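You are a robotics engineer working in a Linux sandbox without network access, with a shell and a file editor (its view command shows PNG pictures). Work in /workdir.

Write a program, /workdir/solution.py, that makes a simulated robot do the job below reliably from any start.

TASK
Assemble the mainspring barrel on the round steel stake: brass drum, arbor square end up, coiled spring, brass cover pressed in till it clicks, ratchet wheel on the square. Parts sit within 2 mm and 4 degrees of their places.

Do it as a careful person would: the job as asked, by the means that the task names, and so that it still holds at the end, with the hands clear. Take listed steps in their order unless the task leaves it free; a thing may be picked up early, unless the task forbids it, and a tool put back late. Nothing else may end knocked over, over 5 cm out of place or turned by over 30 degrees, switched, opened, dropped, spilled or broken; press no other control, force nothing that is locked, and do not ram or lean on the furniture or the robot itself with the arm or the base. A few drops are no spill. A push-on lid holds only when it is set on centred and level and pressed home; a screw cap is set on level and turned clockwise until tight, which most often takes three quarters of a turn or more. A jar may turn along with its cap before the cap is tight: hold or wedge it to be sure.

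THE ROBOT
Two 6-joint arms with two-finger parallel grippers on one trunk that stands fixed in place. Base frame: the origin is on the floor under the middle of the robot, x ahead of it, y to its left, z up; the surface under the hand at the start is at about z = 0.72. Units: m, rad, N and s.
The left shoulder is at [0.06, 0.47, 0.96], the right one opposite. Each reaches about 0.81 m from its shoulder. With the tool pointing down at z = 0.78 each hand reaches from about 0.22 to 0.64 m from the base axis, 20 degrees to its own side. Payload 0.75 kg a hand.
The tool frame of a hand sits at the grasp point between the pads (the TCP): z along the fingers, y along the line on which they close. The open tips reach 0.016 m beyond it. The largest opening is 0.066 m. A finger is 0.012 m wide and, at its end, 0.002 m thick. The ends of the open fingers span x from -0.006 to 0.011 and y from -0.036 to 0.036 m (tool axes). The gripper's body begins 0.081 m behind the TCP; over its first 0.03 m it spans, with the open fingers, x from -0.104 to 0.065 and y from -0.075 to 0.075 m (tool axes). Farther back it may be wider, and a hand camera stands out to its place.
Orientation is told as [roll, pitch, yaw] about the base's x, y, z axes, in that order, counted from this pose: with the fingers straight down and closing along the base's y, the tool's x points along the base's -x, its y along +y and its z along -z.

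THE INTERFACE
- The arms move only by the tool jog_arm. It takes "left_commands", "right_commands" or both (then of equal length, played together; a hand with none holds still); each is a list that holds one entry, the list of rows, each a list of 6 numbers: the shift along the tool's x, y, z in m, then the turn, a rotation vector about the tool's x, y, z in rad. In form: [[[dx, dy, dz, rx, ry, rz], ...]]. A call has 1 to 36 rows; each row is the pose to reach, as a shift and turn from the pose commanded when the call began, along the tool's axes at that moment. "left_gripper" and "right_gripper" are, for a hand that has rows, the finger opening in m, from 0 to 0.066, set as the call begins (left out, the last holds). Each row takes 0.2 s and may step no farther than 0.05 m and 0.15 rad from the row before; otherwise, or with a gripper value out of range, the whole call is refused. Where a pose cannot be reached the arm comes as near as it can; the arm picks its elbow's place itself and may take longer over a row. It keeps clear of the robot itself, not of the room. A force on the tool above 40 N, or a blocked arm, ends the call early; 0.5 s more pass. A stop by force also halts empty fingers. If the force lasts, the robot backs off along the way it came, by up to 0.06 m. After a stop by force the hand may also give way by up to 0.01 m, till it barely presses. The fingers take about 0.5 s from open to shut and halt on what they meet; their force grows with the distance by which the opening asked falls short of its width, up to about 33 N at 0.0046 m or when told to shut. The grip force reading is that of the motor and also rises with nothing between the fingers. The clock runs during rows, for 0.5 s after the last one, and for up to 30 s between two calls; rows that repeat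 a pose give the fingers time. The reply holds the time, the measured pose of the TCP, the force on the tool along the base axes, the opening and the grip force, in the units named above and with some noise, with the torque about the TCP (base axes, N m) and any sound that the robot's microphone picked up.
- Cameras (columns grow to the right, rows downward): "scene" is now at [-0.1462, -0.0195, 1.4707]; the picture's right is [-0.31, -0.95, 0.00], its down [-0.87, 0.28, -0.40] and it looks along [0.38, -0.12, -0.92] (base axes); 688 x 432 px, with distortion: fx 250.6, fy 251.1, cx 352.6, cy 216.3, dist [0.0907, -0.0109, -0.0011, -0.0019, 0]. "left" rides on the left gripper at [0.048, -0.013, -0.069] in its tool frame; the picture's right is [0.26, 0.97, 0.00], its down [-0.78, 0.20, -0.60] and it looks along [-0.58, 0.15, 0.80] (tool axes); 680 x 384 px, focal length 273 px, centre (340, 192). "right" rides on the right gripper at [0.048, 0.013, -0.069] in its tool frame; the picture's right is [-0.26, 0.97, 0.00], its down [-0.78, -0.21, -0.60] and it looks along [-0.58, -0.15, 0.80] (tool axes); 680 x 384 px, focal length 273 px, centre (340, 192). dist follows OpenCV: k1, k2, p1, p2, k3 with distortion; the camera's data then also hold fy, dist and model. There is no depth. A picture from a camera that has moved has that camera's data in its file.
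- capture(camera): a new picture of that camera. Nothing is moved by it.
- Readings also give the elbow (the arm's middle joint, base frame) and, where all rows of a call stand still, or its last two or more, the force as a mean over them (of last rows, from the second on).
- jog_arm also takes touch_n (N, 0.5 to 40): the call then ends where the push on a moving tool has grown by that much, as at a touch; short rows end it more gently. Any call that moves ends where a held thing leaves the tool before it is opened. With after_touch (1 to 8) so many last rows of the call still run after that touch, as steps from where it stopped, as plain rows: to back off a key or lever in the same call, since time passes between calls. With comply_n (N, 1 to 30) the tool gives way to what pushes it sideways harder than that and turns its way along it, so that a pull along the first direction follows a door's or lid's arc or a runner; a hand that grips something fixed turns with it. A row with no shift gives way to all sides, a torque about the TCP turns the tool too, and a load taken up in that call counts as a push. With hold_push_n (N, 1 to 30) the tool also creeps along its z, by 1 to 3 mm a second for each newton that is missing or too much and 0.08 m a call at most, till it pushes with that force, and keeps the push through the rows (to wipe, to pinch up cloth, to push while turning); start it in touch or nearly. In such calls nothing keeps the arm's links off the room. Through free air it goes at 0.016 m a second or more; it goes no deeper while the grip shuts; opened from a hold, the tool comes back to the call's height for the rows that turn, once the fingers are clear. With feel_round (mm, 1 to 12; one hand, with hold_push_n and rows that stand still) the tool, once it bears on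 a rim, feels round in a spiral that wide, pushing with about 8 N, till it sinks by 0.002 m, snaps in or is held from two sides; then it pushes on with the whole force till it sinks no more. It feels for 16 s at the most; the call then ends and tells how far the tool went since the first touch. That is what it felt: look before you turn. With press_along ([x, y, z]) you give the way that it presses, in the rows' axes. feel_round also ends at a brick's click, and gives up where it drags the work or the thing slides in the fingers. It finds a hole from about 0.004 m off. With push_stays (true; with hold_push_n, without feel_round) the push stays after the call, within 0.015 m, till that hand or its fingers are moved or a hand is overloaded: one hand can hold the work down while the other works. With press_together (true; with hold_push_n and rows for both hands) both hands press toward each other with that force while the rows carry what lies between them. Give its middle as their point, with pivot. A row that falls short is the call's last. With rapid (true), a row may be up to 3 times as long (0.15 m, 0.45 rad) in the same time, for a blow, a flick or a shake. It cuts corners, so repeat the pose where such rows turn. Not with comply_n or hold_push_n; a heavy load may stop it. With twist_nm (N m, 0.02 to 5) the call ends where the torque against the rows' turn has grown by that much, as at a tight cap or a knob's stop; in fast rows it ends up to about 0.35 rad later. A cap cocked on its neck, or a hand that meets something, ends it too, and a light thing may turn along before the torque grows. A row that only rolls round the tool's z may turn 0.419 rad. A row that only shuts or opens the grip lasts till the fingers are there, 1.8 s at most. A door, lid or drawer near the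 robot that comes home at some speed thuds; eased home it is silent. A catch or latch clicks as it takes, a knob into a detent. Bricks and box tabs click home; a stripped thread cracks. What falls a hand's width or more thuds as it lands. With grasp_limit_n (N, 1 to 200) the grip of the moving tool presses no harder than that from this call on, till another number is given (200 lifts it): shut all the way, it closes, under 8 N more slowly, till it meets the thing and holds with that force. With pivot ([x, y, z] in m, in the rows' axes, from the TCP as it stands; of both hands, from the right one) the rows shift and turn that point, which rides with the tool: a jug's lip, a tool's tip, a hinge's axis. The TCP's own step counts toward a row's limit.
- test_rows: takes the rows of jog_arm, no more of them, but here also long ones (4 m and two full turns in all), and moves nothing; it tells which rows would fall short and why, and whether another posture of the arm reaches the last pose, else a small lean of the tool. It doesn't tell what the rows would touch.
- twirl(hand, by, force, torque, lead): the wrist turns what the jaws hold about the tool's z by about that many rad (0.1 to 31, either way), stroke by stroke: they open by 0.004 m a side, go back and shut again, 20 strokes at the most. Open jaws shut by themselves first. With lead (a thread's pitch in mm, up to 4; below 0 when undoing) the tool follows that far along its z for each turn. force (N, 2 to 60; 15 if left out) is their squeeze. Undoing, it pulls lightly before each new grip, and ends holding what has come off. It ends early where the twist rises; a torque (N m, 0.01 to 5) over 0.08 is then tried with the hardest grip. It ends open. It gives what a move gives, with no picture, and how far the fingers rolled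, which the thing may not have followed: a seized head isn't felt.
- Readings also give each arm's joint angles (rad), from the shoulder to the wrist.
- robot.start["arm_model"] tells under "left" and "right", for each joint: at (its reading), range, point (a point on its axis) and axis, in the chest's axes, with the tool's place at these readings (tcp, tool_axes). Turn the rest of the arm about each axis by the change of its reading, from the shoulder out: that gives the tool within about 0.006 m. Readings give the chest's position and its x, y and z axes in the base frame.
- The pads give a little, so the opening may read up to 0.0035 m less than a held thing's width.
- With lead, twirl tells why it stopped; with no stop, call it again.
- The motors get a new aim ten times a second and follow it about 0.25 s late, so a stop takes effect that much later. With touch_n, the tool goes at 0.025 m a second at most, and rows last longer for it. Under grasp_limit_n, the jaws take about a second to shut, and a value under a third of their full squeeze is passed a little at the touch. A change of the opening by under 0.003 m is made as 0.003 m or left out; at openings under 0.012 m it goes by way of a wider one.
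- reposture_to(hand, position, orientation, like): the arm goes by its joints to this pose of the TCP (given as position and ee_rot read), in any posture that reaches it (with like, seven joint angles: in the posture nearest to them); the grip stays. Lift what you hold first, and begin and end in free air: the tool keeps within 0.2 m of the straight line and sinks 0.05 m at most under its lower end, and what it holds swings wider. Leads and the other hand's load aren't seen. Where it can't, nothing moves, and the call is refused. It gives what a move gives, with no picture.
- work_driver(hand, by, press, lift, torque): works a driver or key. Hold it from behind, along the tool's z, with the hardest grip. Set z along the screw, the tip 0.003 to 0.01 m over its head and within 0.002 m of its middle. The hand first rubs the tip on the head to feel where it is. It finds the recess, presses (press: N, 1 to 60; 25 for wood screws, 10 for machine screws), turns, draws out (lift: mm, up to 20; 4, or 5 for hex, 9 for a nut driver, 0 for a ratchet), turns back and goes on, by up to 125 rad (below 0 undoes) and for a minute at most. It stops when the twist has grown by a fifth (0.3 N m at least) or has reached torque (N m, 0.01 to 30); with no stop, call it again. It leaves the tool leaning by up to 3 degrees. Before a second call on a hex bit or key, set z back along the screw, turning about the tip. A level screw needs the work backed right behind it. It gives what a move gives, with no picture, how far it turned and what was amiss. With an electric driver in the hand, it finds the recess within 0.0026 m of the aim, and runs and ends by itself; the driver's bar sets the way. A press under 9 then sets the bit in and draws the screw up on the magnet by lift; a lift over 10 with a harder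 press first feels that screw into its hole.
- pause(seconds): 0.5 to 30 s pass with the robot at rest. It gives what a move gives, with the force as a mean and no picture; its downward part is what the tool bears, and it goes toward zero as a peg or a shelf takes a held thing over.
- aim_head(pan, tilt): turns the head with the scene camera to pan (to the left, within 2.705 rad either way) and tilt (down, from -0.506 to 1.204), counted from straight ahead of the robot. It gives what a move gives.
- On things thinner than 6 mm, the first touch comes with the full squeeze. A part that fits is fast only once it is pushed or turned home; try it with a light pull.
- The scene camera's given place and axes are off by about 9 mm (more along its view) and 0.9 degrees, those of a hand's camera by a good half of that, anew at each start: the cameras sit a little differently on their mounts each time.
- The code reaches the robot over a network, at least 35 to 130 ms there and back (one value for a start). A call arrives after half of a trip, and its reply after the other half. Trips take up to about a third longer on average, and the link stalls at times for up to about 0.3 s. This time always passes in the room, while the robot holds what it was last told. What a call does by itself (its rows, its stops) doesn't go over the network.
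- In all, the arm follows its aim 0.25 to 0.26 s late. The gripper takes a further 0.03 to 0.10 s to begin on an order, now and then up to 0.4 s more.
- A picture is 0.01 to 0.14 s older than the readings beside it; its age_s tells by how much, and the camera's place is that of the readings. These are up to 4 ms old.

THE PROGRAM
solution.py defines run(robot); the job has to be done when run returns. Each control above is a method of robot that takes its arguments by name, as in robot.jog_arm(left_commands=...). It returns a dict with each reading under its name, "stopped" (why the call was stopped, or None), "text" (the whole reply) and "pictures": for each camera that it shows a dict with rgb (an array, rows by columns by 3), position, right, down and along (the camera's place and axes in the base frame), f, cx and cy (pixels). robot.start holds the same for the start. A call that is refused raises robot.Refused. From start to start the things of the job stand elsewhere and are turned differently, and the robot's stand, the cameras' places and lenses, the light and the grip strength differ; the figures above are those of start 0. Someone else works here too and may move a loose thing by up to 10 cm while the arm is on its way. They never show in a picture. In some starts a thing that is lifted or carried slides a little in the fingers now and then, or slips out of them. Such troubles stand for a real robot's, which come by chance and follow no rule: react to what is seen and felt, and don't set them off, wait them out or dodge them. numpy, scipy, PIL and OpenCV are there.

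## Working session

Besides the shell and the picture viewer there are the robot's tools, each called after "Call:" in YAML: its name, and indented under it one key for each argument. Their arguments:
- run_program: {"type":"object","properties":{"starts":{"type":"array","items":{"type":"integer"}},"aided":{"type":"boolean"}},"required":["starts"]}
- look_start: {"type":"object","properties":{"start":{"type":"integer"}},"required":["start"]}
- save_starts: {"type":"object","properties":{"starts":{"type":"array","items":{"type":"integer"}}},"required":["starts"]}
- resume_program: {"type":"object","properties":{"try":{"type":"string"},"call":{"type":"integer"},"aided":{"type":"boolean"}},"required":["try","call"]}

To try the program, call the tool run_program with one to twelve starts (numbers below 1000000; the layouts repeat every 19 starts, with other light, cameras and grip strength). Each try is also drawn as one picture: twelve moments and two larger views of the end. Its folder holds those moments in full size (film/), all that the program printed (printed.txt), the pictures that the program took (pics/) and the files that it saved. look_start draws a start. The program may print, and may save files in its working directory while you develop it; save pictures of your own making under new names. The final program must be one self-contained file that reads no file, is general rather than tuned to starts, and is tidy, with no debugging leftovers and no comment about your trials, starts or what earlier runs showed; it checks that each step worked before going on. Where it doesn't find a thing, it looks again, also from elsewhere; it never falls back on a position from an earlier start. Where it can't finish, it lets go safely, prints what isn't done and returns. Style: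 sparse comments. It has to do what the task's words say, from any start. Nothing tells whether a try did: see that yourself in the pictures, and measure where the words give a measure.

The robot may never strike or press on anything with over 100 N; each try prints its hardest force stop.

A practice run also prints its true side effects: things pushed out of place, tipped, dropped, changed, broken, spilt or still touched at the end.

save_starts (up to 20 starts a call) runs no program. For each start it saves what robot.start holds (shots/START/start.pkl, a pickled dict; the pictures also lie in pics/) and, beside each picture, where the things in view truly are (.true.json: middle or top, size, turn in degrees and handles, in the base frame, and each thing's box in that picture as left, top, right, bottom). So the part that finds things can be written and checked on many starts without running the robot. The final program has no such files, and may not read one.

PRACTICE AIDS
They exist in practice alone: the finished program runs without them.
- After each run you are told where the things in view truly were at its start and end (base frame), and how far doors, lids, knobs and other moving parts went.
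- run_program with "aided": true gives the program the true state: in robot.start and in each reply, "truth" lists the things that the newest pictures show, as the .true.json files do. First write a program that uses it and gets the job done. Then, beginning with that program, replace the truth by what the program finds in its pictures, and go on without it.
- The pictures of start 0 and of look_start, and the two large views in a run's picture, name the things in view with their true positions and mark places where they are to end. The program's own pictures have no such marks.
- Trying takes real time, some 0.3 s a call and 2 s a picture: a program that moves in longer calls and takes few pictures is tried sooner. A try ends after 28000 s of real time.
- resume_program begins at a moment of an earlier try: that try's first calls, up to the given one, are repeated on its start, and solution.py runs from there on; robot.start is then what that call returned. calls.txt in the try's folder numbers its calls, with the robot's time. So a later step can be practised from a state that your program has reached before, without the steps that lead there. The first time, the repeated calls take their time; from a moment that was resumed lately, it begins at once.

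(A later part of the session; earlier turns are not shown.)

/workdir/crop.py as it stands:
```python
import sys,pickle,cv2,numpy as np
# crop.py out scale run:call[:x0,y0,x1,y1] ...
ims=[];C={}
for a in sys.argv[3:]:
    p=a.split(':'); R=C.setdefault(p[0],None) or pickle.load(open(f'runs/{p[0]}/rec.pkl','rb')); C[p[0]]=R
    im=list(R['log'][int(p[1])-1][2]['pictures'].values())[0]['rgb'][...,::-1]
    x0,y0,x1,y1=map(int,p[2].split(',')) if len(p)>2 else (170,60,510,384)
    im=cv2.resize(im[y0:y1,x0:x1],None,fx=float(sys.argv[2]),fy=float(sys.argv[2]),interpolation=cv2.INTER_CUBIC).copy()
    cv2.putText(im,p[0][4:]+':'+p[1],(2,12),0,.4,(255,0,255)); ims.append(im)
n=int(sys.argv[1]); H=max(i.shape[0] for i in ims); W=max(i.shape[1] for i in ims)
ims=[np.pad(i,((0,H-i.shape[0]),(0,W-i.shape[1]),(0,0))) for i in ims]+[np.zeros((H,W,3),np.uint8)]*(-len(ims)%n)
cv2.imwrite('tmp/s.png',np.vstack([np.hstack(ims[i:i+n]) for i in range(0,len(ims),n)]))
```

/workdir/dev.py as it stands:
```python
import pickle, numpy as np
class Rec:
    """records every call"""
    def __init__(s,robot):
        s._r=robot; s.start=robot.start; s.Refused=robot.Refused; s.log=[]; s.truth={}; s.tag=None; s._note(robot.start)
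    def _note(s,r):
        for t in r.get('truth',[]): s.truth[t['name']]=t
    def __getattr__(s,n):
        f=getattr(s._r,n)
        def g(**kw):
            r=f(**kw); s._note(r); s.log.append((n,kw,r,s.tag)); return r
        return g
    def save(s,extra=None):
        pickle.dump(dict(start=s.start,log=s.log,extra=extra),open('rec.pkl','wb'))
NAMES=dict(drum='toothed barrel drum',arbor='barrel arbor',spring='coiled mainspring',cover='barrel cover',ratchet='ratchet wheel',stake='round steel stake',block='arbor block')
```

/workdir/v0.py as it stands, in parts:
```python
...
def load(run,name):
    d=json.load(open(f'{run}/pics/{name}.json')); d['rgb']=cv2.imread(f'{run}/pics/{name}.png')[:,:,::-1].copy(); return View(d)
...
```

Call:
run_program:
  starts: [130,131,132,133,134,135,136,137]
  aided: true

```text
start 130: the program ran to its end; ended at 676 s after 404 calls; force stops 0; side effects: none; picture: runs/037_start130/film.png
truly, at the start (base frame, m): toothed barrel drum middle [0.447, 0.207, 0.731], turned -78.0 degrees; barrel arbor middle [0.345, 0.265, 0.758], turned -108.0 degrees; coiled mainspring middle [0.283, 0.043, 0.727], turned 12.0 degrees; ratchet wheel middle [0.384, -0.061, 0.726], turned -52.0 degrees; barrel cover middle [0.329, 0.142, 0.725], turned 80.0 degrees; round steel stake middle [0.42, 0.1, 0.735], turned -90.0 degrees; arbor block middle [0.345, 0.265, 0.731], turned -108.0 degrees; socket switch middle [0.578, 0.084, 0.751], turned to -12.0 degrees (shut -12.0, open 12.0); solder reel middle [0.545, 0.205, 0.732], turned 90.0 degrees; steel parts tray middle [0.56, 0.325, 0.729], turned 92.0 degrees; lighter button middle [0.687, -0.062, 0.725], slid to -0.0 (shut 0.0, open 0.004); soldering iron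 rest middle [0.67, 0.23, 0.736], turned 90.0 degrees; orange lighter middle [0.723, -0.064, 0.725], turned -174.0 degrees
truly, at the end (base frame, m): toothed barrel drum middle [0.421, 0.099, 0.757], turned -106.0 degrees; ratchet wheel middle [0.373, -0.058, 0.725], turned -85.0 degrees; barrel cover middle [0.421, 0.099, 0.772], turned -159.0 degrees; tub lid middle [0.538, -0.625, 0.756], turned 90.0 degrees; black screw tub middle [0.538, -0.625, 0.739], turned 90.0 degrees; steel parts tray middle [0.56, 0.325, 0.729], turned 92.0 degrees; arbor block middle [0.346, 0.264, 0.731], turned -108.0 degrees; stacked circuit board middle [0.721, -0.68, 0.746], turned 90.0 degrees
truly, parts that move: socket switch turns from -12 (shut) to 12 (open) degrees: -12 at the start, -12 to -12 on the way, -12 at the end; lighter button slides from 0 (shut) to 4 (open) mm: -0 at the start, -0 to -0 on the way, -0 at the end
staged cover 57 (array([377., 144., 725.]), 0)
trouble: staged
staged cover 52 (array([376.,  73., 742.]), 54)
trouble: staged
trouble: the cover lies another way
staged ratchet 38 (array([355.,  89., 726.]), 0)
trouble: staged
staged ratchet 40 (array([376., -57., 728.]), 157)
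trouble: staged
trouble: the ratchet was not found
trouble: the ratchet lies another way
trouble: the toppled ratchet was not found
EXC KeyError('toppled ratchet')

start 131: the program ran to its end; ended at 859 s after 618 calls; force stops 0; side effects: none; picture: runs/037_start131/film.png
truly, at the start (base frame, m): toothed barrel drum middle [0.423, 0.205, 0.731], turned 18.0 degrees; barrel arbor middle [0.408, 0.296, 0.758], turned -89.0 degrees; coiled mainspring middle [0.412, -0.024, 0.727], turned 17.0 degrees; ratchet wheel middle [0.543, -0.096, 0.726], turned 55.0 degrees; barrel cover middle [0.303, 0.15, 0.725], turned 29.0 degrees; arbor block middle [0.408, 0.296, 0.731], turned -89.0 degrees; steel parts tray middle [0.61, 0.325, 0.729], turned 92.0 degrees; solder reel middle [0.595, 0.205, 0.732], turned 90.0 degrees; round steel stake middle [0.47, 0.1, 0.735], turned -90.0 degrees; socket switch middle [0.628, 0.085, 0.751], turned to -12.0 degrees (shut -12.0, open 12.0); soldering iron rest middle [0.72, 0.23, 0.736], turned 90.0 degrees
truly, at the end (base frame, m): toothed barrel drum middle [0.47, 0.1, 0.757], turned -11.0 degrees; barrel arbor middle [0.47, 0.1, 0.766], turned -121.0 degrees; coiled mainspring middle [0.47, 0.101, 0.757], turned 63.0 degrees; ratchet wheel middle [0.543, -0.096, 0.726], turned 55.0 degrees; barrel cover middle [0.315, 0.059, 0.725], turned -163.0 degrees; tub lid middle [0.588, -0.625, 0.756], turned 90.0 degrees; black screw tub middle [0.588, -0.625, 0.739], turned 90.0 degrees; arbor block middle [0.41, 0.295, 0.731], turned -89.0 degrees; steel parts tray middle [0.61, 0.325, 0.729], turned 92.0 degrees
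truly, parts that move: socket switch turns from -12 (shut) to 12 (open) degrees: -12 at the start, -12 to -12 on the way, -12 at the end; lighter button slides from 0 (shut) to 4 (open) mm: -0 at the start, -0 to -0 on the way, -0 at the end; meter dial turns from 0 (shut) to -100 (open) degrees: -0 at the start, -0 to -0 on the way, -0 at the end
staged cover 43 (array([507.,  26., 725.]), 180)
trouble: staged
trouble: the cover lies another way
staged cover 47 (array([479.,  24., 725.]), 180)
trouble: staged
trouble: the cover lies another way
trouble: the cover has slid to the very tips of the fingers
trouble: the left arm stopped short: stopped in row 7 (left hand): the held thi
trouble: the cover lies another way
trouble: the fingers did not get to the toppled cover
trouble: the fingers did not get to the toppled cover
trouble: the fingers did not get to the toppled cover
trouble: the fingers did not get to the toppled cover
trouble: the fingers did not get to the toppled cover
gave up the fingers did not get to the toppled cover

start 132: the program ran to its end; ended at 981 s after 499 calls; force stops 0; side effects: none; picture: runs/037_start132/film.png
truly, at the start (base frame, m): toothed barrel drum middle [0.407, 0.121, 0.731], turned 157.0 degrees; barrel arbor middle [0.4, 0.258, 0.758], turned -110.0 degrees; coiled mainspring middle [0.531, -0.096, 0.727], turned 10.0 degrees; ratchet wheel middle [0.536, 0.194, 0.726], turned 108.0 degrees; barrel cover middle [0.428, -0.092, 0.725], turned -124.0 degrees; arbor block middle [0.4, 0.258, 0.731], turned -110.0 degrees; round steel stake middle [0.52, 0.1, 0.735], turned -90.0 degrees; solder reel middle [0.645, 0.205, 0.732], turned 90.0 degrees; steel parts tray middle [0.66, 0.325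, 0.729], turned 92.0 degrees; socket switch middle [0.678, 0.085, 0.751], turned to -12.0 degrees (shut -12.0, open 12.0)
truly, at the end (base frame, m): toothed barrel drum middle [0.521, 0.1, 0.757], turned 128.0 degrees; ratchet wheel middle [0.497, 0.108, 0.775], turned 116.0 degrees; barrel cover middle [0.521, 0.1, 0.772], turned 94.0 degrees; tub lid middle [0.638, -0.625, 0.756], turned 90.0 degrees; arbor block middle [0.401, 0.257, 0.731], turned -110.0 degrees; black screw tub middle [0.638, -0.625, 0.739], turned 90.0 degrees; steel parts tray middle [0.66, 0.325, 0.729], turned 92.0 degrees
truly, parts that move: socket switch turns from -12 (shut) to 12 (open) degrees: -12 at the start, -12 to -12 on the way, -12 at the end
staged cover 60 (array([489., 157., 725.]), 0)
trouble: staged
staged cover 37 (array([441., 152., 725.]), 180)
trouble: staged
trouble: the cover lies another way
staged ratchet 26 (array([497., 108., 775.]), 1)
trouble: staged
trouble: the ratchet was not found
trouble: the ratchet was not found
trouble: the ratchet was not found
trouble: the ratchet was not found
trouble: the ratchet was not found
trouble: the ratchet was not found
trouble: the ratchet was not found
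trouble: the ratchet was not found
trouble: the ratchet was not found
trouble: the ratchet was not found
trouble: the ratchet was not found
gave up the ratchet was not found

start 133: the program ran to its end; ended at 617 s after 318 calls; force stops 0; side effects: none; picture: runs/037_start133/film.png
truly, at the start (base frame, m): toothed barrel drum middle [0.315, 0.176, 0.731], turned 76.0 degrees; barrel arbor middle [0.405, 0.2, 0.758], turned -85.0 degrees; coiled mainspring middle [0.44, 0.11, 0.727], turned 66.0 degrees; ratchet wheel middle [0.32, -0.096, 0.726], turned 10.0 degrees; barrel cover middle [0.33, -0.326, 0.725], turned 128.0 degrees; arbor block middle [0.405, 0.2, 0.731], turned -85.0 degrees; round steel stake middle [0.42, 0.0, 0.735], turned -90.0 degrees; solder reel middle [0.545, 0.105, 0.732], turned 90.0 degrees; steel parts tray middle [0.56, 0.225, 0.729], turned 92.0 degrees; socket switch middle [0.578, -0.016, 0.751], turned to -12.0 degrees (shut -12.0, open 12.0); soldering iron rest middle [0.67, 0.13, 0.736], turned 90.0 degrees
truly, at the end (base frame, m): toothed barrel drum middle [0.42, 0.0, 0.757], turned -11.0 degrees; barrel arbor middle [0.42, 0.0, 0.766], turned -129.0 degrees; coiled mainspring middle [0.419, 0.0, 0.757], turned 58.0 degrees; ratchet wheel middle [0.32, -0.096, 0.726], turned 10.0 degrees; barrel cover middle [0.384, -0.035, 0.743], turned -89.0 degrees; tub lid middle [0.538, -0.725, 0.756], turned 90.0 degrees; black screw tub middle [0.538, -0.725, 0.739], turned 90.0 degrees; arbor block middle [0.405, 0.199, 0.731], turned -85.0 degrees; steel parts tray middle [0.56, 0.225, 0.729], turned 92.0 degrees
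truly, parts that move: socket switch turns from -12 (shut) to 12 (open) degrees: -12 at the start, -12 to -12 on the way, -12 at the end; meter dial turns from 0 (shut) to -100 (open) degrees: -0 at the start, -0 to -0 on the way, -0 at the end
trouble: the left arm stopped short: stopped in row 9 (left hand): the held thi
staged cover 47 (array([384., -35., 743.]), 62)
trouble: staged
trouble: the cover was not found
trouble: the cover was not found
trouble: the cover was not found
trouble: the cover was not found
trouble: the cover was not found
trouble: the cover was not found
trouble: the cover was not found
trouble: the cover was not found
trouble: the cover was not found
trouble: the cover was not found
trouble: the cover was not found
gave up the cover was not found

start 134: the program ran to its end; ended at 456 s after 289 calls; force stops 0; side effects: none; picture: runs/037_start134/film.png
truly, at the start (base frame, m): toothed barrel drum middle [0.397, 0.131, 0.731], turned 168.0 degrees; barrel arbor middle [0.456, 0.241, 0.758], turned -87.0 degrees; coiled mainspring middle [0.334, -0.146, 0.727], turned -38.0 degrees; ratchet wheel middle [0.33, -0.043, 0.726], turned -90.0 degrees; barrel cover middle [0.494, -0.094, 0.725], turned 62.0 degrees; round steel stake middle [0.42, 0.0, 0.735], turned -90.0 degrees; arbor block middle [0.456, 0.241, 0.731], turned -87.0 degrees; solder reel middle [0.545, 0.105, 0.732], turned 90.0 degrees; socket switch middle [0.578, -0.016, 0.751], turned to -12.0 degrees (shut -12.0, open 12.0); steel parts tray middle [0.56, 0.225, 0.729], turned 92.0 degrees; lighter button middle [0.687, -0.162, 0.725], slid to -0.0 (shut 0.0, open 0.004); soldering iron rest middle [0.67, 0.13, 0.736], turned 90.0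 degrees; orange lighter middle [0.723, -0.164, 0.725], turned -174.0 degrees
truly, at the end (base frame, m): toothed barrel drum middle [0.419, 0.001, 0.757], turned 130.0 degrees; barrel arbor middle [0.419, 0.001, 0.766], turned -132.0 degrees; coiled mainspring middle [0.419, 0.001, 0.757], turned -49.0 degrees; ratchet wheel middle [0.33, -0.043, 0.726], turned -90.0 degrees; barrel cover middle [0.367, 0.158, 0.725], turned -157.0 degrees; tub lid middle [0.538, -0.725, 0.756], turned 90.0 degrees; black screw tub middle [0.538, -0.725, 0.739], turned 90.0 degrees; arbor block middle [0.456, 0.24, 0.731], turned -87.0 degrees; steel parts tray middle [0.56, 0.225, 0.729], turned 92.0 degrees
truly, parts that move: socket switch turns from -12 (shut) to 12 (open) degrees: -12 at the start, -12 to -12 on the way, -12 at the end; lighter button slides from 0 (shut) to 4 (open) mm: -0 at the start, -0 to -0 on the way, -0 at the end; meter dial turns from 0 (shut) to -100 (open) degrees: -0 at the start, -0 to -0 on the way, -0 at the end
staged cover 64 (array([362.,  32., 725.]), 0)
trouble: staged
staged cover 43 (array([374.,  77., 725.]), 180)
trouble: staged
trouble: the cover lies another way
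trouble: the toppled cover was not found
EXC KeyError('toppled cover')

start 135: the program ran to its end; ended at 571 s after 376 calls; force stops 0; side effects: none; picture: runs/037_start135/film.png
truly, at the start (base frame, m): toothed barrel drum middle [0.417, 0.325, 0.731], turned 115.0 degrees; barrel arbor middle [0.598, 0.337, 0.758], turned -66.0 degrees; coiled mainspring middle [0.432, -0.082, 0.727], turned 81.0 degrees; ratchet wheel middle [0.451, 0.052, 0.726], turned 59.0 degrees; barrel cover middle [0.526, -0.146, 0.725], turned 64.0 degrees; arbor block middle [0.598, 0.337, 0.731], turned -66.0 degrees; round steel stake middle [0.57, 0.1, 0.735], turned -90.0 degrees; solder reel middle [0.695, 0.205, 0.732], turned 90.0 degrees; steel parts tray middle [0.71, 0.325, 0.729], turned 92.0 degrees
truly, at the end (base frame, m): toothed barrel drum middle [0.569, 0.1, 0.757], turned 53.0 degrees; barrel arbor middle [0.569, 0.1, 0.766], turned -94.0 degrees; coiled mainspring middle [0.57, 0.1, 0.757], turned 77.0 degrees; ratchet wheel middle [0.451, 0.052, 0.726], turned 59.0 degrees; barrel cover middle [0.62, 0.027, 0.725], turned 16.0 degrees; arbor block middle [0.597, 0.336, 0.731], turned -66.0 degrees; tub lid middle [0.688, -0.625, 0.756], turned 90.0 degrees; black screw tub middle [0.688, -0.625, 0.739], turned 90.0 degrees
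truly, parts that move: socket switch turns from -12 (shut) to 12 (open) degrees: -12 at the start, -12 to -12 on the way, -12 at the end
trouble: the spring has slid to the very tips of the fingers
trouble: the right arm stopped short: stopped in row 7 (right hand): the held t
trouble: the spring is not in its place
trouble: the spring was not found
staged cover 35 (array([620.,  27., 725.]), 180)
trouble: staged
trouble: the cover lies another way
trouble: no pose of the hand reaches there
trouble: no pose of the hand reaches there
trouble: no pose of the hand reaches there
trouble: no pose of the hand reaches there
trouble: no pose of the hand reaches there
trouble: no pose of the hand reaches there
trouble: no pose of the hand reaches there
trouble: no pose of the hand reaches there
trouble: no pose of the hand reaches there
trouble: no pose of the hand reaches there
gave up no pose of the hand reaches there

start 136: the program ran to its end; ended at 718 s after 501 calls; force stops 1, the hardest at 40 N; side effects: none; picture: runs/037_start136/film.png
truly, at the start (base frame, m): toothed barrel drum middle [0.292, 0.165, 0.731], turned 74.0 degrees; barrel arbor middle [0.341, 0.284, 0.758], turned -65.0 degrees; coiled mainspring middle [0.337, -0.02, 0.727], turned 67.0 degrees; ratchet wheel middle [0.455, -0.07, 0.726], turned 89.0 degrees; barrel cover middle [0.461, -0.194, 0.725], turned 161.0 degrees; arbor block middle [0.341, 0.284, 0.731], turned -65.0 degrees; round steel stake middle [0.42, 0.1, 0.735], turned -90.0 degrees; solder reel middle [0.545, 0.205, 0.732], turned 90.0 degrees; socket switch middle [0.578, 0.084, 0.751], turned to -12.0 degrees (shut -12.0, open 12.0); steel parts tray middle [0.56, 0.325, 0.729], turned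 92.0 degrees
truly, at the end (base frame, m): toothed barrel drum middle [0.423, 0.106, 0.757], turned 54.0 degrees; barrel arbor middle [0.423, 0.106, 0.766], turned -77.0 degrees; coiled mainspring middle [0.424, 0.106, 0.757], turned 70.0 degrees; ratchet wheel middle [0.455, -0.07, 0.726], turned 89.0 degrees; barrel cover middle [0.469, 0.049, 0.725], turned 103.0 degrees; tub lid middle [0.538, -0.625, 0.756], turned 90.0 degrees; black screw tub middle [0.538, -0.625, 0.739], turned 90.0 degrees; arbor block middle [0.341, 0.283, 0.731], turned -65.0 degrees; steel parts tray middle [0.56, 0.325, 0.729], turned 92.0 degrees; stacked circuit board middle [0.721, -0.68, 0.746], turned 90.0 degrees
truly, parts that move: socket switch turns from -12 (shut) to 12 (open) degrees: -12 at the start, -12 to -12 on the way, -12 at the end; lighter button slides from 0 (shut) to 4 (open) mm: -0 at the start, -0 to -0 on the way, -0 at the end; red power button slides from 0 (shut) to 3 (open) mm: -0 at the start, -0 to -0 on the way, -0 at the end; meter dial turns from 0 (shut) to -100 (open) degrees: -0 at the start, -0 to -0 on the way, -0 at the end
trouble: the spring was not found
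staged cover 57 (array([457.,  57., 740.]), 46)
trouble: staged
trouble: the cover lies another way
trouble: the left arm stopped short: stopped in row 10 (left hand): the force o
trouble: the cover was not found
staged cover 56 (array([443.,  56., 741.]), 52)
trouble: staged
trouble: the cover lies another way
trouble: the fingers did not get to the cover
trouble: the cover was not found
trouble: the cover lies another way
trouble: the fingers did not get to the toppled cover
trouble: the fingers did not get to the toppled cover
trouble: the fingers did not get to the toppled cover
gave up the fingers did not get to the toppled cover

start 137: the program ran to its end; ended at 1133 s after 585 calls; force stops 0; side effects: none; picture: runs/037_start137/film.png
truly, at the start (base frame, m): toothed barrel drum middle [0.484, 0.101, 0.731], turned -149.0 degrees; barrel arbor middle [0.389, 0.21, 0.758], turned -125.0 degrees; coiled mainspring middle [0.522, -0.296, 0.727], turned 107.0 degrees; ratchet wheel middle [0.435, -0.112, 0.726], turned -153.0 degrees; barrel cover middle [0.375, 0.092, 0.725], turned 21.0 degrees; arbor block middle [0.389, 0.21, 0.731], turned -125.0 degrees; round steel stake middle [0.47, 0.0, 0.735], turned -90.0 degrees; steel parts tray middle [0.61, 0.225, 0.729], turned 92.0 degrees; solder reel middle [0.595, 0.105, 0.732], turned 90.0 degrees; socket switch middle [0.628, -0.016, 0.751], turned to -12.0 degrees (shut -12.0, open 12.0); soldering iron rest middle [0.72, 0.13, 0.736], turned 90.0 degrees
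truly, at the end (base frame, m): toothed barrel drum middle [0.47, 0.0, 0.757], turned -30.0 degrees; ratchet wheel middle [0.438, 0.009, 0.767], turned 26.0 degrees; barrel cover middle [0.47, 0.0, 0.772], turned 158.0 degrees; tub lid middle [0.588, -0.725, 0.756], turned 90.0 degrees; black screw tub middle [0.588, -0.725, 0.739], turned 90.0 degrees; arbor block middle [0.39, 0.208, 0.731], turned -125.0 degrees
truly, parts that move: socket switch turns from -12 (shut) to 12 (open) degrees: -12 at the start, -12 to -12 on the way, -12 at the end; lighter button slides from 0 (shut) to 4 (open) mm: -0 at the start, -0 to -0 on the way, -0 at the end
staged cover 48 (array([494., -54., 739.]), 44)
trouble: staged
trouble: the cover lies another way
trouble: the right arm stopped short: stopped in row 6 (right hand): the held t
staged cover 42 (array([483.,  75., 725.]), 180)
trouble: staged
trouble: the cover lies another way
staged ratchet 29 (array([438.,   9., 767.]), 60)
trouble: staged
trouble: the ratchet was not found
trouble: the ratchet was not found
trouble: the ratchet was not found
trouble: the ratchet was not found
trouble: the ratchet was not found
trouble: the ratchet was not found
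trouble: the ratchet was not found
trouble: the ratchet was not found
trouble: the ratchet was not found
trouble: the ratchet was not found
trouble: the ratchet was not found
gave up the ratchet was not found
```

```bash
cd /workdir; grep -v "  trim\|  sink" runs/037_start130/log.txt | tail -38 | cut -c1-190; echo; grep -v "  trim\|  sink" runs/037_start134/log.txt | tail -42 | cut -c1-190
```

```text
384 refind toppled ratchet 0.43 True d [29.7 -27.8 -86.4] sag [1.3 5.1 2.3] at [441.6 34.4 643.6]
384 TROUBLE Lost('the ratchet was not found')
387 survey ratchet [364.2 -64.3 720.0] 0.64 (array([373., -58., 725.]), 180, -85.0)
388 yaw left 3.14 cost 2.74 [1.2 1.1 0.8 -0.5 1.1 -1.8]
391 refind ratchet 0.20 False d [6.3 4.2 -1.7] sag [-0.5 1.0 1.4] at [370.4 -60.2 718.3]
391 refind toppled ratchet 1.27 False d [5.6 4.1 6.9] sag [-0.5 1.0 1.4] at [369.7 -60.2 726.9]
391 TROUBLE Trouble('the ratchet lies another way')
394 yaw right 5.24 cost 0.23 [0.7 0.8 1.5 0.8 0.9 1.1]
396 refind ratchet 0.17 False d [2.3 -2.9 -8.5] sag [0.0 0.0 0.0] at [372.1 -63.1 718.4]
396 refind toppled ratchet 1.59 False d [2.9 -2.8 -10.9] sag [-0.0 -0.0 -0.0] at [372.6 -63.1 716.0]
397 yaw right 5.24 cost -0.98 [0.7 0.9 1.5 0.8 0.9 1.1]
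399 refind toppled ratchet 0.52 False d [-1.6 0.6 3.9] sag [-0.0 -0.0 -0.0] at [371.0 -62.4 719.9]
399 TROUBLE Lost('the toppled ratchet was not found')
404 EXC Traceback (most recent call last):
  File "/workdir/devlog.py", line 27, in wrap_run
    try: go(ROBOT)
         ~~^^^^^^^
  File "solution.py", line 24, in go
    try: job.assemble(); print('assembled')
         ~~~~~~~~~~~~^^
  File "/workdir/lib.py", line 1506, in assemble
    self.persist(self.fit, name)
    ~~~~~~~~~~~~^^^^^^^^^^^^^^^^
  File "/workdir/lib.py", line 1482, in persist
    self.recover(trouble)
    ~~~~~~~~~~~~^^^^^^^^^
  File "/workdir/lib.py", line 1472, in recover
    self.survey([trouble.name])
    ~~~~~~~~~~~^^^^^^^^^^^^^^^^
  File "/workdir/lib.py", line 1051, in survey
    D.log("survey", name, self.places[name][:3, 3], table.peak, D.truth(name))  #dev
                                                                ~~~~~~~^^^^^^
  File "/workdir/devlog.py", line 18, in truth
    t=ROBOT.truth.get(NAMES[n]) if ROBOT else None
                      ~~~~~^^^
KeyError: 'toppled ratchet'

404 real 604.49

266 refind stake 1.62 False d [-0.1 0.5 -0.4] sag [-0.3 -1.4 -2.3] at [418.7 -1.0 719.1]
266   seat drum 2.50 [-0.4 0.3 26.4] tilt [0.0 0.0] spin -37.28 (array([419.,   1., 757.]), 0, 130.0)
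266   seat arbor 1.56 [0.1 0.1 17.7] tilt [-0.2 -0.5] spin -42.51 (array([419.,   1., 766.]), 0, -132.0)
266   seat spring 1.50 [0.0 0.0 29.7] tilt [0.0 0.0] spin 0.06 (array([419.,   1., 757.]), 0, -49.0)
270 STAGED cover 42.67 94.04 landed (array([374.,  77., 725.]), 180, -159.0) stake (array([419.,   1., 735.]), 0, -90.0)
270 TROUBLE Trouble('staged')
271 opened 0.50
272 yaw left 1.57 cost 19.81 [0.7 0.8 1.5 0.6 0.6 1.9]
275 refind cover 0.04 False d [-40.8 39.1 1.8] sag [-0.8 -0.6 -2.6] at [376.0 82.0 721.8]
275 refind toppled cover 1.68 False d [-41.0 39.2 -6.9] sag [-0.8 -0.6 -2.6] at [375.8 82.1 713.1]
275 TROUBLE Trouble('the cover lies another way')
277 yaw right 3.40 cost 5.39 [1.2 1.1 1.0 -0.7 0.8 -1.7]
280 refind cover 0.14 False d [-1.9 -22.8 7.0] sag [0.0 0.0 0.0] at [373.8 59.3 720.1]
280 refind toppled cover 1.82 False d [-1.9 -22.8 -1.1] sag [0.0 0.0 0.0] at [373.9 59.3 712.0]
281 yaw right 3.14 cost 10.29 [1.2 1.1 0.9 -0.7 1.0 -1.5]
283 refind toppled cover 0.07 False d [-8.6 -9.8 -3.5] sag [0.0 0.0 0.0] at [365.3 49.5 708.6]
283 TROUBLE Lost('the toppled cover was not found')
289 EXC Traceback (most recent call last):
  File "/workdir/devlog.py", line 27, in wrap_run
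    try: go(ROBOT)
         ~~^^^^^^^
  File "solution.py", line 24, in go
    try: job.assemble(); print('assembled')
         ~~~~~~~~~~~~^^
  File "/workdir/lib.py", line 1506, in assemble
    self.persist(self.fit, name)
    ~~~~~~~~~~~~^^^^^^^^^^^^^^^^
  File "/workdir/lib.py", line 1482, in persist
    self.recover(trouble)
    ~~~~~~~~~~~~^^^^^^^^^
  File "/workdir/lib.py", line 1472, in recover
    self.survey([trouble.name])
    ~~~~~~~~~~~^^^^^^^^^^^^^^^^
  File "/workdir/lib.py", line 1051, in survey
    D.log("survey", name, self.places[name][:3, 3], table.peak, D.truth(name))  #dev
                                                                ~~~~~~~^^^^^^
  File "/workdir/devlog.py", line 18, in truth
    t=ROBOT.truth.get(NAMES[n]) if ROBOT else None
                      ~~~~~^^^
KeyError: 'toppled cover'

289 real 402.64
```

```bash
cd /workdir; sed -i 's/t=ROBOT.truth.get(NAMES\[n\])/t=ROBOT.truth.get(NAMES[n.split()[-1]])/' devlog.py; python3 crop.py 3 0.9 037_start130:396 037_start130:399 037_start134:280 037_start134:283 037_start132:$(grep -A6 "STAGED ratchet" runs/037_start132/log.txt | grep refind | head -1 | awk '{print $1}') 037_start137:$(grep -A6 "STAGED ratchet" runs/037_start137/log.txt | grep refind | head -1 | awk '{print $1}')
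```

```text
(no output)
```

View /workdir/tmp/s.png

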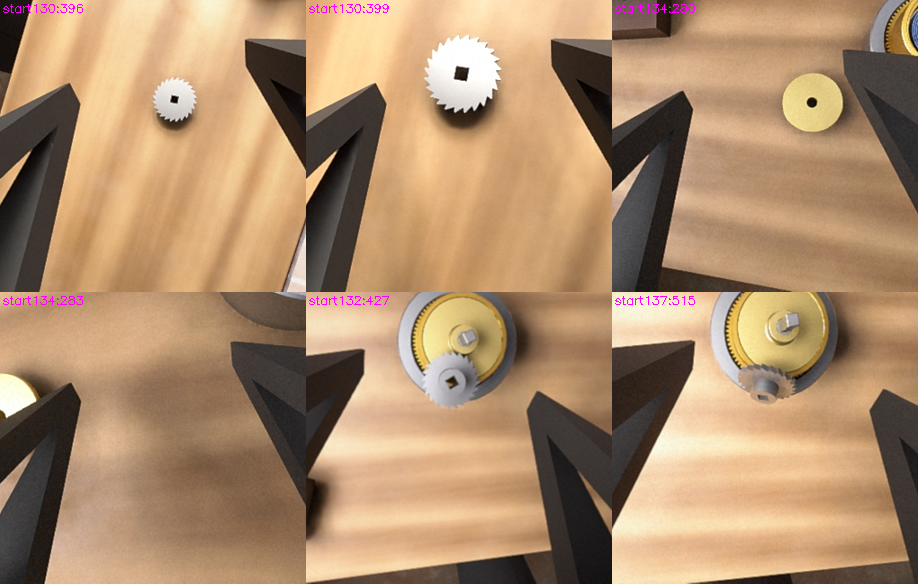

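```bash
cd /workdir; grep -v "  trim\|  sink\|  seat" runs/037_start136/log.txt | sed -n '/STAGED/,$p' | grep -v "^... \(down\|end\|press\)" | cut -c1-165 | awk 'NR<=16 || (NR>=34 && NR<=72)'
```

```text
217 STAGED cover 56.92 -47.15 landed (array([457.,  57., 740.]), 46, -157.0) stake (array([420., 100., 735.]), 0, -90.0)
217 TROUBLE Trouble('staged')
218 opened 0.50
219 yaw left 3.93 cost 32.16 [1.0 1.1 0.8 -0.5 1.3 -1.2]
222 refind cover 0.66 False d [1.3 -3.1 21.3] sag [0.2 -1.3 -0.9] at [457.8 57.1 741.3]
222 refind toppled cover 0.54 True d [3.7 -5.8 38.9] sag [0.2 -1.3 -0.9] at [460.2 54.4 758.9]
222 refind cover 0.66 False d [1.3 -3.1 21.3] sag [0.2 -1.3 -0.9] at [457.8 57.1 741.3]
222 refind toppled cover 0.55 True d [63.9 -58.9 -40.4] sag [0.2 -1.3 -0.9] at [520.5 1.4 679.6]
222 refind cover 1.75 False d [-0.9 0.1 6.8] sag [0.2 -1.3 -0.9] at [455.6 60.3 736.8]
222 TROUBLE Trouble('the cover lies another way')
223 yaw left 3.80 cost 84.59 [1.0 1.2 0.9 -0.7 1.3 -1.2]
225 refind cover 1.77 False d [0.2 -0.0 0.2] sag [0.2 -1.3 -0.9] at [455.9 60.3 737.0]
226 yaw left 3.80 cost 83.24 [1.0 1.2 0.9 -0.7 1.3 -1.2]
228 refind cover 1.83 False d [0.5 -0.5 0.6] sag [0.2 -1.3 -0.9] at [456.4 59.8 737.6]
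229 TOLD ['stops so far: 1, the hardest at 40 N', 'stopped in row 10 (left hand): the force on the tool passed its limit at 40 N (the readings are from after the sto
229 TROUBLE Trouble('the left arm stopped short: stopped in row 10 (left hand): the force on the tool passed its limit at 40 N (the readings are from after the stop)
248 TOLD ['stops so far: 1, the hardest at 40 N']
249 TOLD ['stops so far: 1, the hardest at 40 N']
250 TOLD ['stops so far: 1, the hardest at 40 N']
250 grasp miss [3.9 5.4 16.3]
251 TOLD ['stops so far: 1, the hardest at 40 N']
252 refind cover 1.47 False d [1.0 0.6 -0.9] sag [0.0 0.0 0.0] at [458.1 60.5 732.7]
253 TOLD ['stops so far: 1, the hardest at 40 N']
254 TOLD ['stops so far: 1, the hardest at 40 N']
255 TOLD ['stops so far: 1, the hardest at 40 N']
256 TOLD ['stops so far: 1, the hardest at 40 N']
257 TOLD ['stops so far: 1, the hardest at 40 N']
258 TOLD ['stops so far: 1, the hardest at 40 N']
259 TOLD ['stops so far: 1, the hardest at 40 N']
260 TOLD ['stops so far: 1, the hardest at 40 N']
260 grasp miss [4.0 -0.7 -1.6]
261 TOLD ['stops so far: 1, the hardest at 40 N']
262 refind cover 1.69 False d [-1.3 0.1 0.8] sag [0.0 0.0 0.0] at [456.9 60.7 733.5]
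263 TOLD ['stops so far: 1, the hardest at 40 N']
264 TOLD ['stops so far: 1, the hardest at 40 N']
265 TOLD ['stops so far: 1, the hardest at 40 N']
266 TOLD ['stops so far: 1, the hardest at 40 N']
267 TOLD ['stops so far: 1, the hardest at 40 N']
268 TOLD ['stops so far: 1, the hardest at 40 N']
269 TOLD ['stops so far: 1, the hardest at 40 N']
269 grasp miss [2.2 1.4 0.7]
270 TOLD ['stops so far: 1, the hardest at 40 N']
271 TOLD ['stops so far: 1, the hardest at 40 N']
271 gripped 14.00 [1.9 -0.2 2.9] 33.10
272 TOLD ['stops so far: 1, the hardest at 40 N']
272 opened -0.40
272 TROUBLE Lost('the cover was not found')
273 TOLD ['stops so far: 1, the hardest at 40 N']
274 TOLD ['stops so far: 1, the hardest at 40 N']
275 TOLD ['stops so far: 1, the hardest at 40 N']
277 survey cover [452.7 48.8 720.0] 0.05 (array([458.,  53., 725.]), 0, -162.0)
278 yaw left 3.80 cost 19.93 [1.0 1.1 0.8 -0.5 1.3 -1.3]
279 TOLD ['stops so far: 1, the hardest at 40 N']
280 refind cover 2.15 False d [7.7 5.6 1.9] sag [1.0 -0.2 -0.5] at [460.4 54.4 721.9]
281 yaw left 0.79 cost 20.16 [0.6 1.2 0.8 0.5 1.3 1.3]
```

```bash
cd /workdir; grep -v "TOLD .'stops so" runs/037_start131/log.txt | tail -150 | awk '/lies another way/{n++} n>=0' | tail -32 | cut -c1-165; echo; grep -v "  trim\|  sink\|  seat" runs/037_start133/log.txt | sed -n '/STAGED/,$p' | grep "yaw\|survey" | cut -c1-120 | head -14;  grep -v "  trim\|  sink\|  seat" runs/037_start135/log.txt | sed -n '/===== spring/,/===== cover/p' | cut -c1-165 | tail -62 | grep -v "^... yaw" | head -48
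```

```text
586   trim [-3.3 4.6 7.6] lag [4.9 43.8 21.3 62.7 -26.8 -51.9]
587   trim [-2.4 4.3 7.7] lag [4.4 43.7 21.0 67.7 -26.8 -58.4]
588   trim [-0.9 2.7 7.7] lag [5.4 42.9 20.9 43.0 -17.4 -29.7]
589   trim [-1.1 2.9 8.0] lag [4.6 42.3 19.8 64.9 -16.1 -50.4]
590   trim end [-1.0 3.0 8.4]
591   sink [-4.4 6.3 21.7] lag [3.5 -1.6 20.1 57.5 -20.5 -38.7]
592   sink [-4.2 5.8 21.3] lag [7.2 -0.4 20.2 52.3 -22.3 -34.7]
593   sink [-4.0 5.8 21.2] lag [8.0 -0.8 20.6 38.5 -20.7 -14.2]
593 grasp miss [-2.2 -6.7 15.2]
595 refind toppled cover 1.77 False d [0.1 0.0 0.2] sag [0.0 -0.0 0.0] at [312.0 61.2 718.4]
595   trim [-5.1 3.3 6.1] lag [7.7 -2.0 19.2 18.4 -25.1 -2.9]
596   trim [-5.7 4.3 6.3] lag [10.9 -1.3 17.9 36.0 -14.0 -20.1]
597   trim [-5.1 3.5 5.9] lag [11.1 -1.5 20.3 30.3 -18.7 -14.1]
598   trim [-3.6 2.5 5.6] lag [9.9 -1.5 20.9 34.5 -15.8 -19.2]
599   trim [-3.9 2.3 5.1] lag [9.2 -1.0 20.8 42.0 -14.2 -26.3]
600   trim [-3.9 2.5 4.7] lag [11.1 0.4 19.6 41.0 -14.3 -25.1]
601   trim end [-4.4 2.9 4.4]
602   sink [-4.6 6.1 17.7] lag [4.6 -1.6 19.6 37.6 -20.1 -20.3]
603   sink [-6.8 5.6 16.3] lag [8.5 -0.5 21.9 47.4 -28.1 -28.6]
604   sink [-5.2 6.6 15.9] lag [9.7 0.9 20.9 23.7 -23.8 -6.6]
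605   sink [-6.2 6.4 14.9] lag [8.8 0.7 20.3 29.0 -27.6 -10.8]
606   sink [-5.3 6.1 13.8] lag [8.7 1.5 20.9 20.6 -27.2 -7.1]
607   sink [-4.7 7.1 13.9] lag [8.6 0.7 18.9 13.5 -26.2 7.1]
608   sink [-7.2 5.4 10.9] lag [8.3 2.7 21.1 35.1 -31.3 -21.9]
609   sink [-5.1 5.5 10.0] lag [8.5 0.3 20.7 45.6 -21.6 -24.4]
610   sink [-3.7 6.2 10.9] lag [7.4 -1.8 21.4 -8.5 -24.2 26.7]
611   sink [-6.1 5.9 9.7] lag [8.8 0.6 21.3 16.5 -25.6 -21.6]
612   sink [-4.7 6.2 10.3] lag [8.3 -2.0 23.0 1.3 -25.7 14.2]
613   sink [-5.4 6.7 10.1] lag [8.4 0.3 22.3 -10.1 -28.0 19.9]
614   sink [-5.4 6.6 10.1] lag [8.4 -0.4 22.6 -14.4 -28.4 23.3]
614 grasp miss [-2.0 -8.3 4.1]
618 real 639.71

233 yaw left 3.27 cost 21.85 [1.1 1.1 0.8 -0.5 1.1 -1.6]
238 survey cover [398.6 -36.9 720.0] 0.05 (array([384., -35., 743.]), 62, -89.0)
239 yaw left 3.14 cost 37.08 [1.1 1.1 0.9 -0.5 1.0 -1.7]
245 survey cover [304.9 -136.6 720.0] 0.05 (array([384., -35., 743.]), 62, -89.0)
246 yaw left 1.70 cost 4.32 [1.1 1.0 1.1 0.3 0.5 2.6]
253 survey cover [374.7 -88.7 720.0] 0.04 (array([384., -35., 743.]), 62, -89.0)
254 yaw left 2.88 cost 0.84 [1.2 1.2 0.8 -0.6 0.9 -1.8]
261 survey cover [504.3 -42.9 720.0] 0.03 (array([384., -35., 743.]), 62, -89.0)
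262 yaw right 4.58 cost 0.31 [0.6 1.0 1.1 0.5 0.8 2.1]
267 survey cover [390.6 -30.9 720.0] 0.05 (array([384., -35., 743.]), 62, -89.0)
268 yaw left 3.27 cost 32.29 [1.2 1.1 0.9 -0.5 1.1 -1.6]
273 survey cover [306.9 -136.6 720.0] 0.04 (array([384., -35., 743.]), 62, -89.0)
274 yaw left 1.70 cost 8.56 [1.1 1.0 1.1 0.3 0.5 2.6]
281 survey cover [370.7 -84.8 720.0] 0.03 (array([384., -35., 743.]), 62, -89.0)
173 refind spring 1.77 False d [0.2 -0.2 0.2] sag [0.0 -0.0 0.0] at [431.2 -87.3 715.8]
174 grasp miss [0.5 0.6 0.3]
176 gripped 41.00 [0.5 -0.9 10.1] 26.50
179 held spring 1.83 [0.9 -1.2 10.2] tilt [-25.0 -0.0] spin -132.34 w 40.50
179 spot [420.0 -40.0 720.0]
193 opened 0.40
200 refind spring 1.94 False d [2.7 4.0 0.7] sag [0.7 -0.3 1.5] at [424.0 -34.7 716.3]
203 refind spring 1.63 False d [0.3 0.7 0.5] sag [0.7 -0.3 1.5] at [424.3 -34.0 716.9]
205 refind spring 1.64 False d [0.0 0.5 0.1] sag [0.7 -0.3 1.5] at [424.3 -33.5 717.0]
212 grasp miss [2.0 1.4 -1.1]
214 gripped 41.00 [-2.3 -2.5 8.3] 27.00
217 held spring 1.96 [-0.7 0.4 8.3] tilt [-27.4 -0.8] spin -154.18 w 41.00
220 held spring 1.87 [-0.7 0.3 8.7] tilt [-27.2 -1.0] spin -154.20 w 40.80
220 refind stake 1.75 False d [-0.6 0.9 -0.6] sag [0.1 -0.5 1.1] at [569.6 102.1 718.4]
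222 held spring 1.55 [-0.3 0.9 9.9] tilt [-26.6 0.6] spin -154.45 w 40.80
222 refind stake 1.79 False d [-0.2 -0.1 0.7] sag [0.1 -0.5 1.1] at [569.4 102.0 719.2]
226 held spring 1.78 [-1.0 0.2 8.0] tilt [-27.2 -1.1] spin -154.19 w 40.80
226 refind stake 1.77 False d [0.3 -0.1 0.0] sag [0.1 -0.5 1.1] at [569.7 101.9 719.2]
235 down [-0.7 -0.0 42.6] lag [-0.7 8.7 11.0 10.9 5.0 -8.0] [-6.0, 4.8, 3.3]
235 end [-0.7 -0.0 42.6] lag [-0.7 8.7 11.0 10.9 5.0 -8.0] [-6.0, 4.8, 3.3]
236 over rim -1.23
237 over rim -1.20
238 over rim -0.93
240 opened -3.40
243 opened -3.40
246 opened -3.40
252 refind stake 1.58 False d [-0.7 0.2 -1.0] sag [-0.2 -0.7 1.0] at [569.0 102.1 718.2]
254 refind stake 1.62 False d [0.1 -0.2 -0.0] sag [-0.0 -0.8 1.1] at [569.2 101.9 718.3]
254 TROUBLE Trouble('the spring is not in its place')
258 refind spring 1.40 True d [-61.3 -35.2 -38.7] sag [0.4 -0.8 1.3] at [507.9 66.7 719.0]
258 refind spring 1.40 True d [-61.3 -35.2 -38.7] sag [0.4 -0.8 1.3] at [507.9 66.7 719.0]
258 refind spring 1.55 True d [-61.9 -35.2 -48.9] sag [0.4 -0.8 1.3] at [507.2 66.7 718.9]
258 TROUBLE Lost('the spring was not found')
261 survey spring [492.3 65.6 720.0] 0.39 (array([507.,  64., 727.]), 0, 77.0)
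264 refind spring 1.68 False d [14.1 0.9 -1.9] sag [-0.0 -0.8 1.1] at [506.4 66.5 718.1]
267 refind spring 1.54 False d [0.3 -0.1 0.0] sag [-0.1 -0.8 1.1] at [506.7 66.3 718.1]
269 refind spring 1.51 False d [0.2 -0.0 0.2] sag [-0.1 -0.8 1.1] at [506.9 66.3 718.3]
272 grasp miss [1.8 2.1 -1.2]
274 gripped 40.00 [-0.6 -3.0 7.6] 26.50
277 held spring 1.93 [-0.3 -0.0 8.0] tilt [-27.2 -0.2] spin -179.83 w 40.00
280 held spring 1.73 [-0.3 -0.1 7.8] tilt [-27.1 -0.4] spin -179.83 w 40.00
280 refind stake 1.78 False d [-0.5 0.6 -0.6] sag [-0.1 -1.0 1.1] at [568.7 102.6 717.7]
282 held spring 1.57 [-0.2 0.7 9.3] tilt [-26.7 1.3] spin -179.84 w 40.00
282 refind stake 1.81 False d [0.5 -0.4 0.9] sag [-0.1 -0.9 1.1] at [569.2 102.1 718.8]
287 held spring 1.71 [-0.5 -0.3 7.1] tilt [-27.8 -0.3] spin -179.80 w 40.00
287 refind stake 1.81 False d [0.1 0.0 0.4] sag [-0.1 -0.9 1.1] at [569.3 102.1 719.2]
297 down [-0.5 0.0 41.7] lag [2.5 12.2 12.3 15.4 2.7 -9.4] [-4.7, 4.2, 2.5]
297 end [-0.5 0.0 41.7] lag [2.5 12.2 12.3 15.4 2.7 -9.4] [-4.7, 4.2, 2.5]
```

```bash
cd /workdir; grep "yaw\|TROUBLE" runs/037_start131/log.txt | tail -22 | cut -c1-120; python3 - <<'E'
import pickle,numpy as np
np.set_printoptions(precision=1,suppress=True)
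L=pickle.load(open('runs/037_start135/rec.pkl','rb'))['log']
for i in range(233,252):
    n,kw,r,t=L[i]
    if 'left_position' in r: print(i+1,n,kw.get('left_gripper'),len(kw.get('left_commands',[[]])[0]),1000*np.array(r['left_position']),r['left_gripper_width'],r['left_finger_force'],r['left_contact_force'],[x['centre'] for x in r.get('truth',[]) if 'spring' in x['name']],r['stopped'])
E
grep "^22[0-9] yaw\|^21[0-9] yaw" runs/037_start135/log.txt
```

```text
312 TROUBLE Misfit('the cover has slid to the very tips of the fingers')
313 yaw left 0.39 cost 0.21 [0.6 0.8 1.6 0.4 1.1 0.8]
314 TROUBLE Trouble('the left arm stopped short: stopped in row 7 (left hand): the held thing left the tool; the command
317 yaw left 3.80 cost 0.29 [1.0 1.0 1.1 -0.4 1.2 -1.2]
320 TROUBLE Trouble('the cover lies another way')
322 yaw right 5.24 cost 0.29 [0.9 1.0 1.2 0.8 0.8 1.5]
325 yaw right 5.24 cost -0.96 [0.9 1.0 1.2 0.8 0.8 1.4]
368 TROUBLE Trouble('the fingers did not get to the toppled cover')
371 yaw right 4.84 cost 2.54 [1.0 0.9 1.5 0.9 0.5 1.6]
374 yaw right 4.84 cost 1.47 [1.0 0.9 1.5 1.0 0.5 1.6]
420 TROUBLE Trouble('the fingers did not get to the toppled cover')
427 yaw right 5.50 cost 4.89 [0.9 1.1 1.0 0.7 1.1 1.3]
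432 yaw right 5.50 cost 3.79 [0.9 1.1 1.0 0.7 1.1 1.3]
464 TROUBLE Trouble('the fingers did not get to the toppled cover')
467 yaw right 5.37 cost 0.01 [0.9 1.0 1.1 0.8 1.0 1.4]
470 yaw right 5.37 cost -1.00 [0.9 1.0 1.1 0.8 0.9 1.4]
509 TROUBLE Trouble('the fingers did not get to the toppled cover')
512 yaw right 4.84 cost 2.13 [1.0 0.9 1.5 0.9 0.5 1.6]
515 yaw right 4.84 cost 1.00 [1.0 0.9 1.5 1.0 0.5 1.6]
557 TROUBLE Trouble('the fingers did not get to the toppled cover')
563 yaw right 4.06 cost 5.99 [1.2 0.8 1.6 -0.9 0.2 -2.0]
569 yaw right 4.06 cost 4.70 [1.2 0.8 1.6 -0.9 0.2 -2.1]
234 jog_arm None 4 [558.2 101.5 786.1] 0.0408 26.4 [-0.1, 1.0, 1.2] [[0.569, 0.1, 0.774]] None
235 jog_arm None 4 [558.4 101.4 782.8] 0.0408 26.0 [-6.0, 4.8, 3.3] [[0.569, 0.1, 0.77]] None
236 jog_arm None 2 [558.2 101.1 782.6] 0.0408 26.4 [4.5, -2.5, 0.1] [[0.569, 0.099, 0.77]] None
237 jog_arm None 4 [557.7 101.1 782.6] 0.0408 26.4 [8.5, -5.3, -4.5] [[0.568, 0.099, 0.77]] None
238 jog_arm None 3 [557.7 101.4 783. ] 0.0408 25.4 [9.0, -5.3, -4.7] [[0.568, 0.1, 0.771]] None
239 jog_arm None 3 [557.6 101.6 783.3] 0.0408 26.3 [5.6, -2.8, -4.5] [[0.568, 0.1, 0.771]] None
240 jog_arm 0.044700000000000004 4 [557.1 101.5 784.1] 0.0413 0.2 [2.4, 0.7, -5.6] [[0.568, 0.1, 0.771]] None
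241 jog_arm 0.0381 4 [556.8 101.2 784.5] 0.041 12.8 [7.3, -5.4, 0.2] [[0.567, 0.1, 0.772]] None
242 jog_arm None 3 [556.4 101.5 784.4] 0.041 12.3 [11.2, -8.4, 0.5] [[0.567, 0.1, 0.772]] None
243 jog_arm 0.044700000000000004 4 [556.1 101.6 784.6] 0.0413 0.0 [11.0, -7.3, -3.8] [[0.567, 0.1, 0.772]] None
244 jog_arm 0.0381 4 [555.9 101.6 784.9] 0.041 12.4 [3.1, -0.4, 0.1] [[0.567, 0.1, 0.772]] None
245 jog_arm None 3 [555.9 101.5 785.3] 0.041 12.7 [6.0, -2.2, 0.2] [[0.566, 0.1, 0.772]] None
246 jog_arm 0.044700000000000004 4 [555.7 101.5 785.5] 0.0413 0.1 [4.9, -1.6, -4.8] [[0.566, 0.1, 0.772]] None
247 jog_arm 0.0381 4 [555.5 101.4 785.8] 0.041 12.2 [7.4, -4.5, -0.2] [[0.566, 0.1, 0.773]] None
248 jog_arm None 3 [555.2 101.4 786. ] 0.041 12.1 [1.7, 2.2, -0.3] [[0.566, 0.1, 0.773]] None
249 jog_arm None 7 [553.5  98.7 800.3] 0.041 12.5 [2.9, -1.7, -3.6] [[0.565, 0.097, 0.787]] None
250 jog_arm None 4 [550.4  96.4 821.6] 0.041 11.9 [-0.7, 0.4, -3.6] [[0.562, 0.094, 0.808]] None
251 jog_arm 0.066 4 [545.8 113.5 828. ] 0.0659 0.1 [7.5, -7.4, -2.3] [[0.507, 0.064, 0.727]] None
218 yaw left 3.14 cost 0.81 [0.7 1.0 1.0 -0.5 0.8 -2.1]
```

```bash
cd /workdir; awk '$1>=322 && $1<=345' runs/037_start131/log.txt | cut -c1-150;  python3 crop.py 3 0.9 037_start131:324 037_start131:329 037_start133:235
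```

```text
322 yaw right 5.24 cost 0.29 [0.9 1.0 1.2 0.8 0.8 1.5]
324 refind cover 0.12 False d [3.5 -5.5 7.3] sag [-0.0 -0.0 -0.0] at [313.5 55.7 723.5]
324 refind toppled cover 1.65 False d [3.5 -5.5 -1.2] sag [-0.0 0.0 -0.0] at [313.5 55.6 715.1]
325 yaw right 5.24 cost -0.96 [0.9 1.0 1.2 0.8 0.8 1.4]
327 refind toppled cover 1.60 False d [-1.6 2.0 1.0] sag [-0.0 0.0 -0.0] at [311.9 57.6 716.0]
329 refind toppled cover 1.59 False d [-0.2 0.2 0.3] sag [-0.1 0.0 -0.0] at [311.7 57.9 716.4]
329   trim [-7.3 0.7 1.9] lag [8.6 6.7 27.5 29.4 3.0 -19.3]
330   trim [-4.3 2.0 1.1] lag [10.0 9.1 24.1 28.1 7.2 -17.5]
331   trim [-4.1 2.1 1.0] lag [11.6 9.9 21.8 24.4 7.9 -15.5]
332   trim [-3.9 2.2 1.1] lag [12.3 9.2 23.0 25.0 5.6 -16.1]
333   trim [-2.9 1.6 1.0] lag [11.0 9.7 22.2 24.6 7.1 -17.5]
334   trim [-2.6 1.6 1.1] lag [11.6 10.1 21.1 24.1 7.9 -17.1]
335   trim end [-1.0 1.2 1.1]
336   sink [-2.3 1.9 10.1] lag [9.3 10.3 19.7 29.0 10.0 -13.0]
337   sink [-5.0 5.0 8.7] lag [4.7 7.0 18.8 31.3 6.7 -17.2]
338   sink [-5.6 6.0 8.5] lag [9.0 5.6 17.2 36.5 8.7 -12.6]
339   sink [-5.6 6.3 8.4] lag [9.1 3.9 18.6 41.6 5.3 -11.6]
340   sink [-6.3 7.1 8.4] lag [9.4 6.5 15.3 44.9 9.9 -11.7]
340 grasp miss [-9.3 -1.9 2.4]
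342 refind toppled cover 1.58 False d [0.3 -0.0 -0.2] sag [-0.1 0.0 -0.1] at [312.0 57.8 716.2]
342   trim [-7.8 3.0 2.0] lag [10.1 55.4 15.6 26.7 1.4 -16.1]
343   trim [-6.7 1.4 2.5] lag [11.9 53.2 18.5 26.5 4.1 -19.1]
344   trim [-4.9 1.5 3.0] lag [9.9 54.1 14.4 24.6 14.9 -16.5]
345   trim [-3.8 1.2 3.4] lag [10.3 52.8 15.0 23.1 9.6 -17.8]
```

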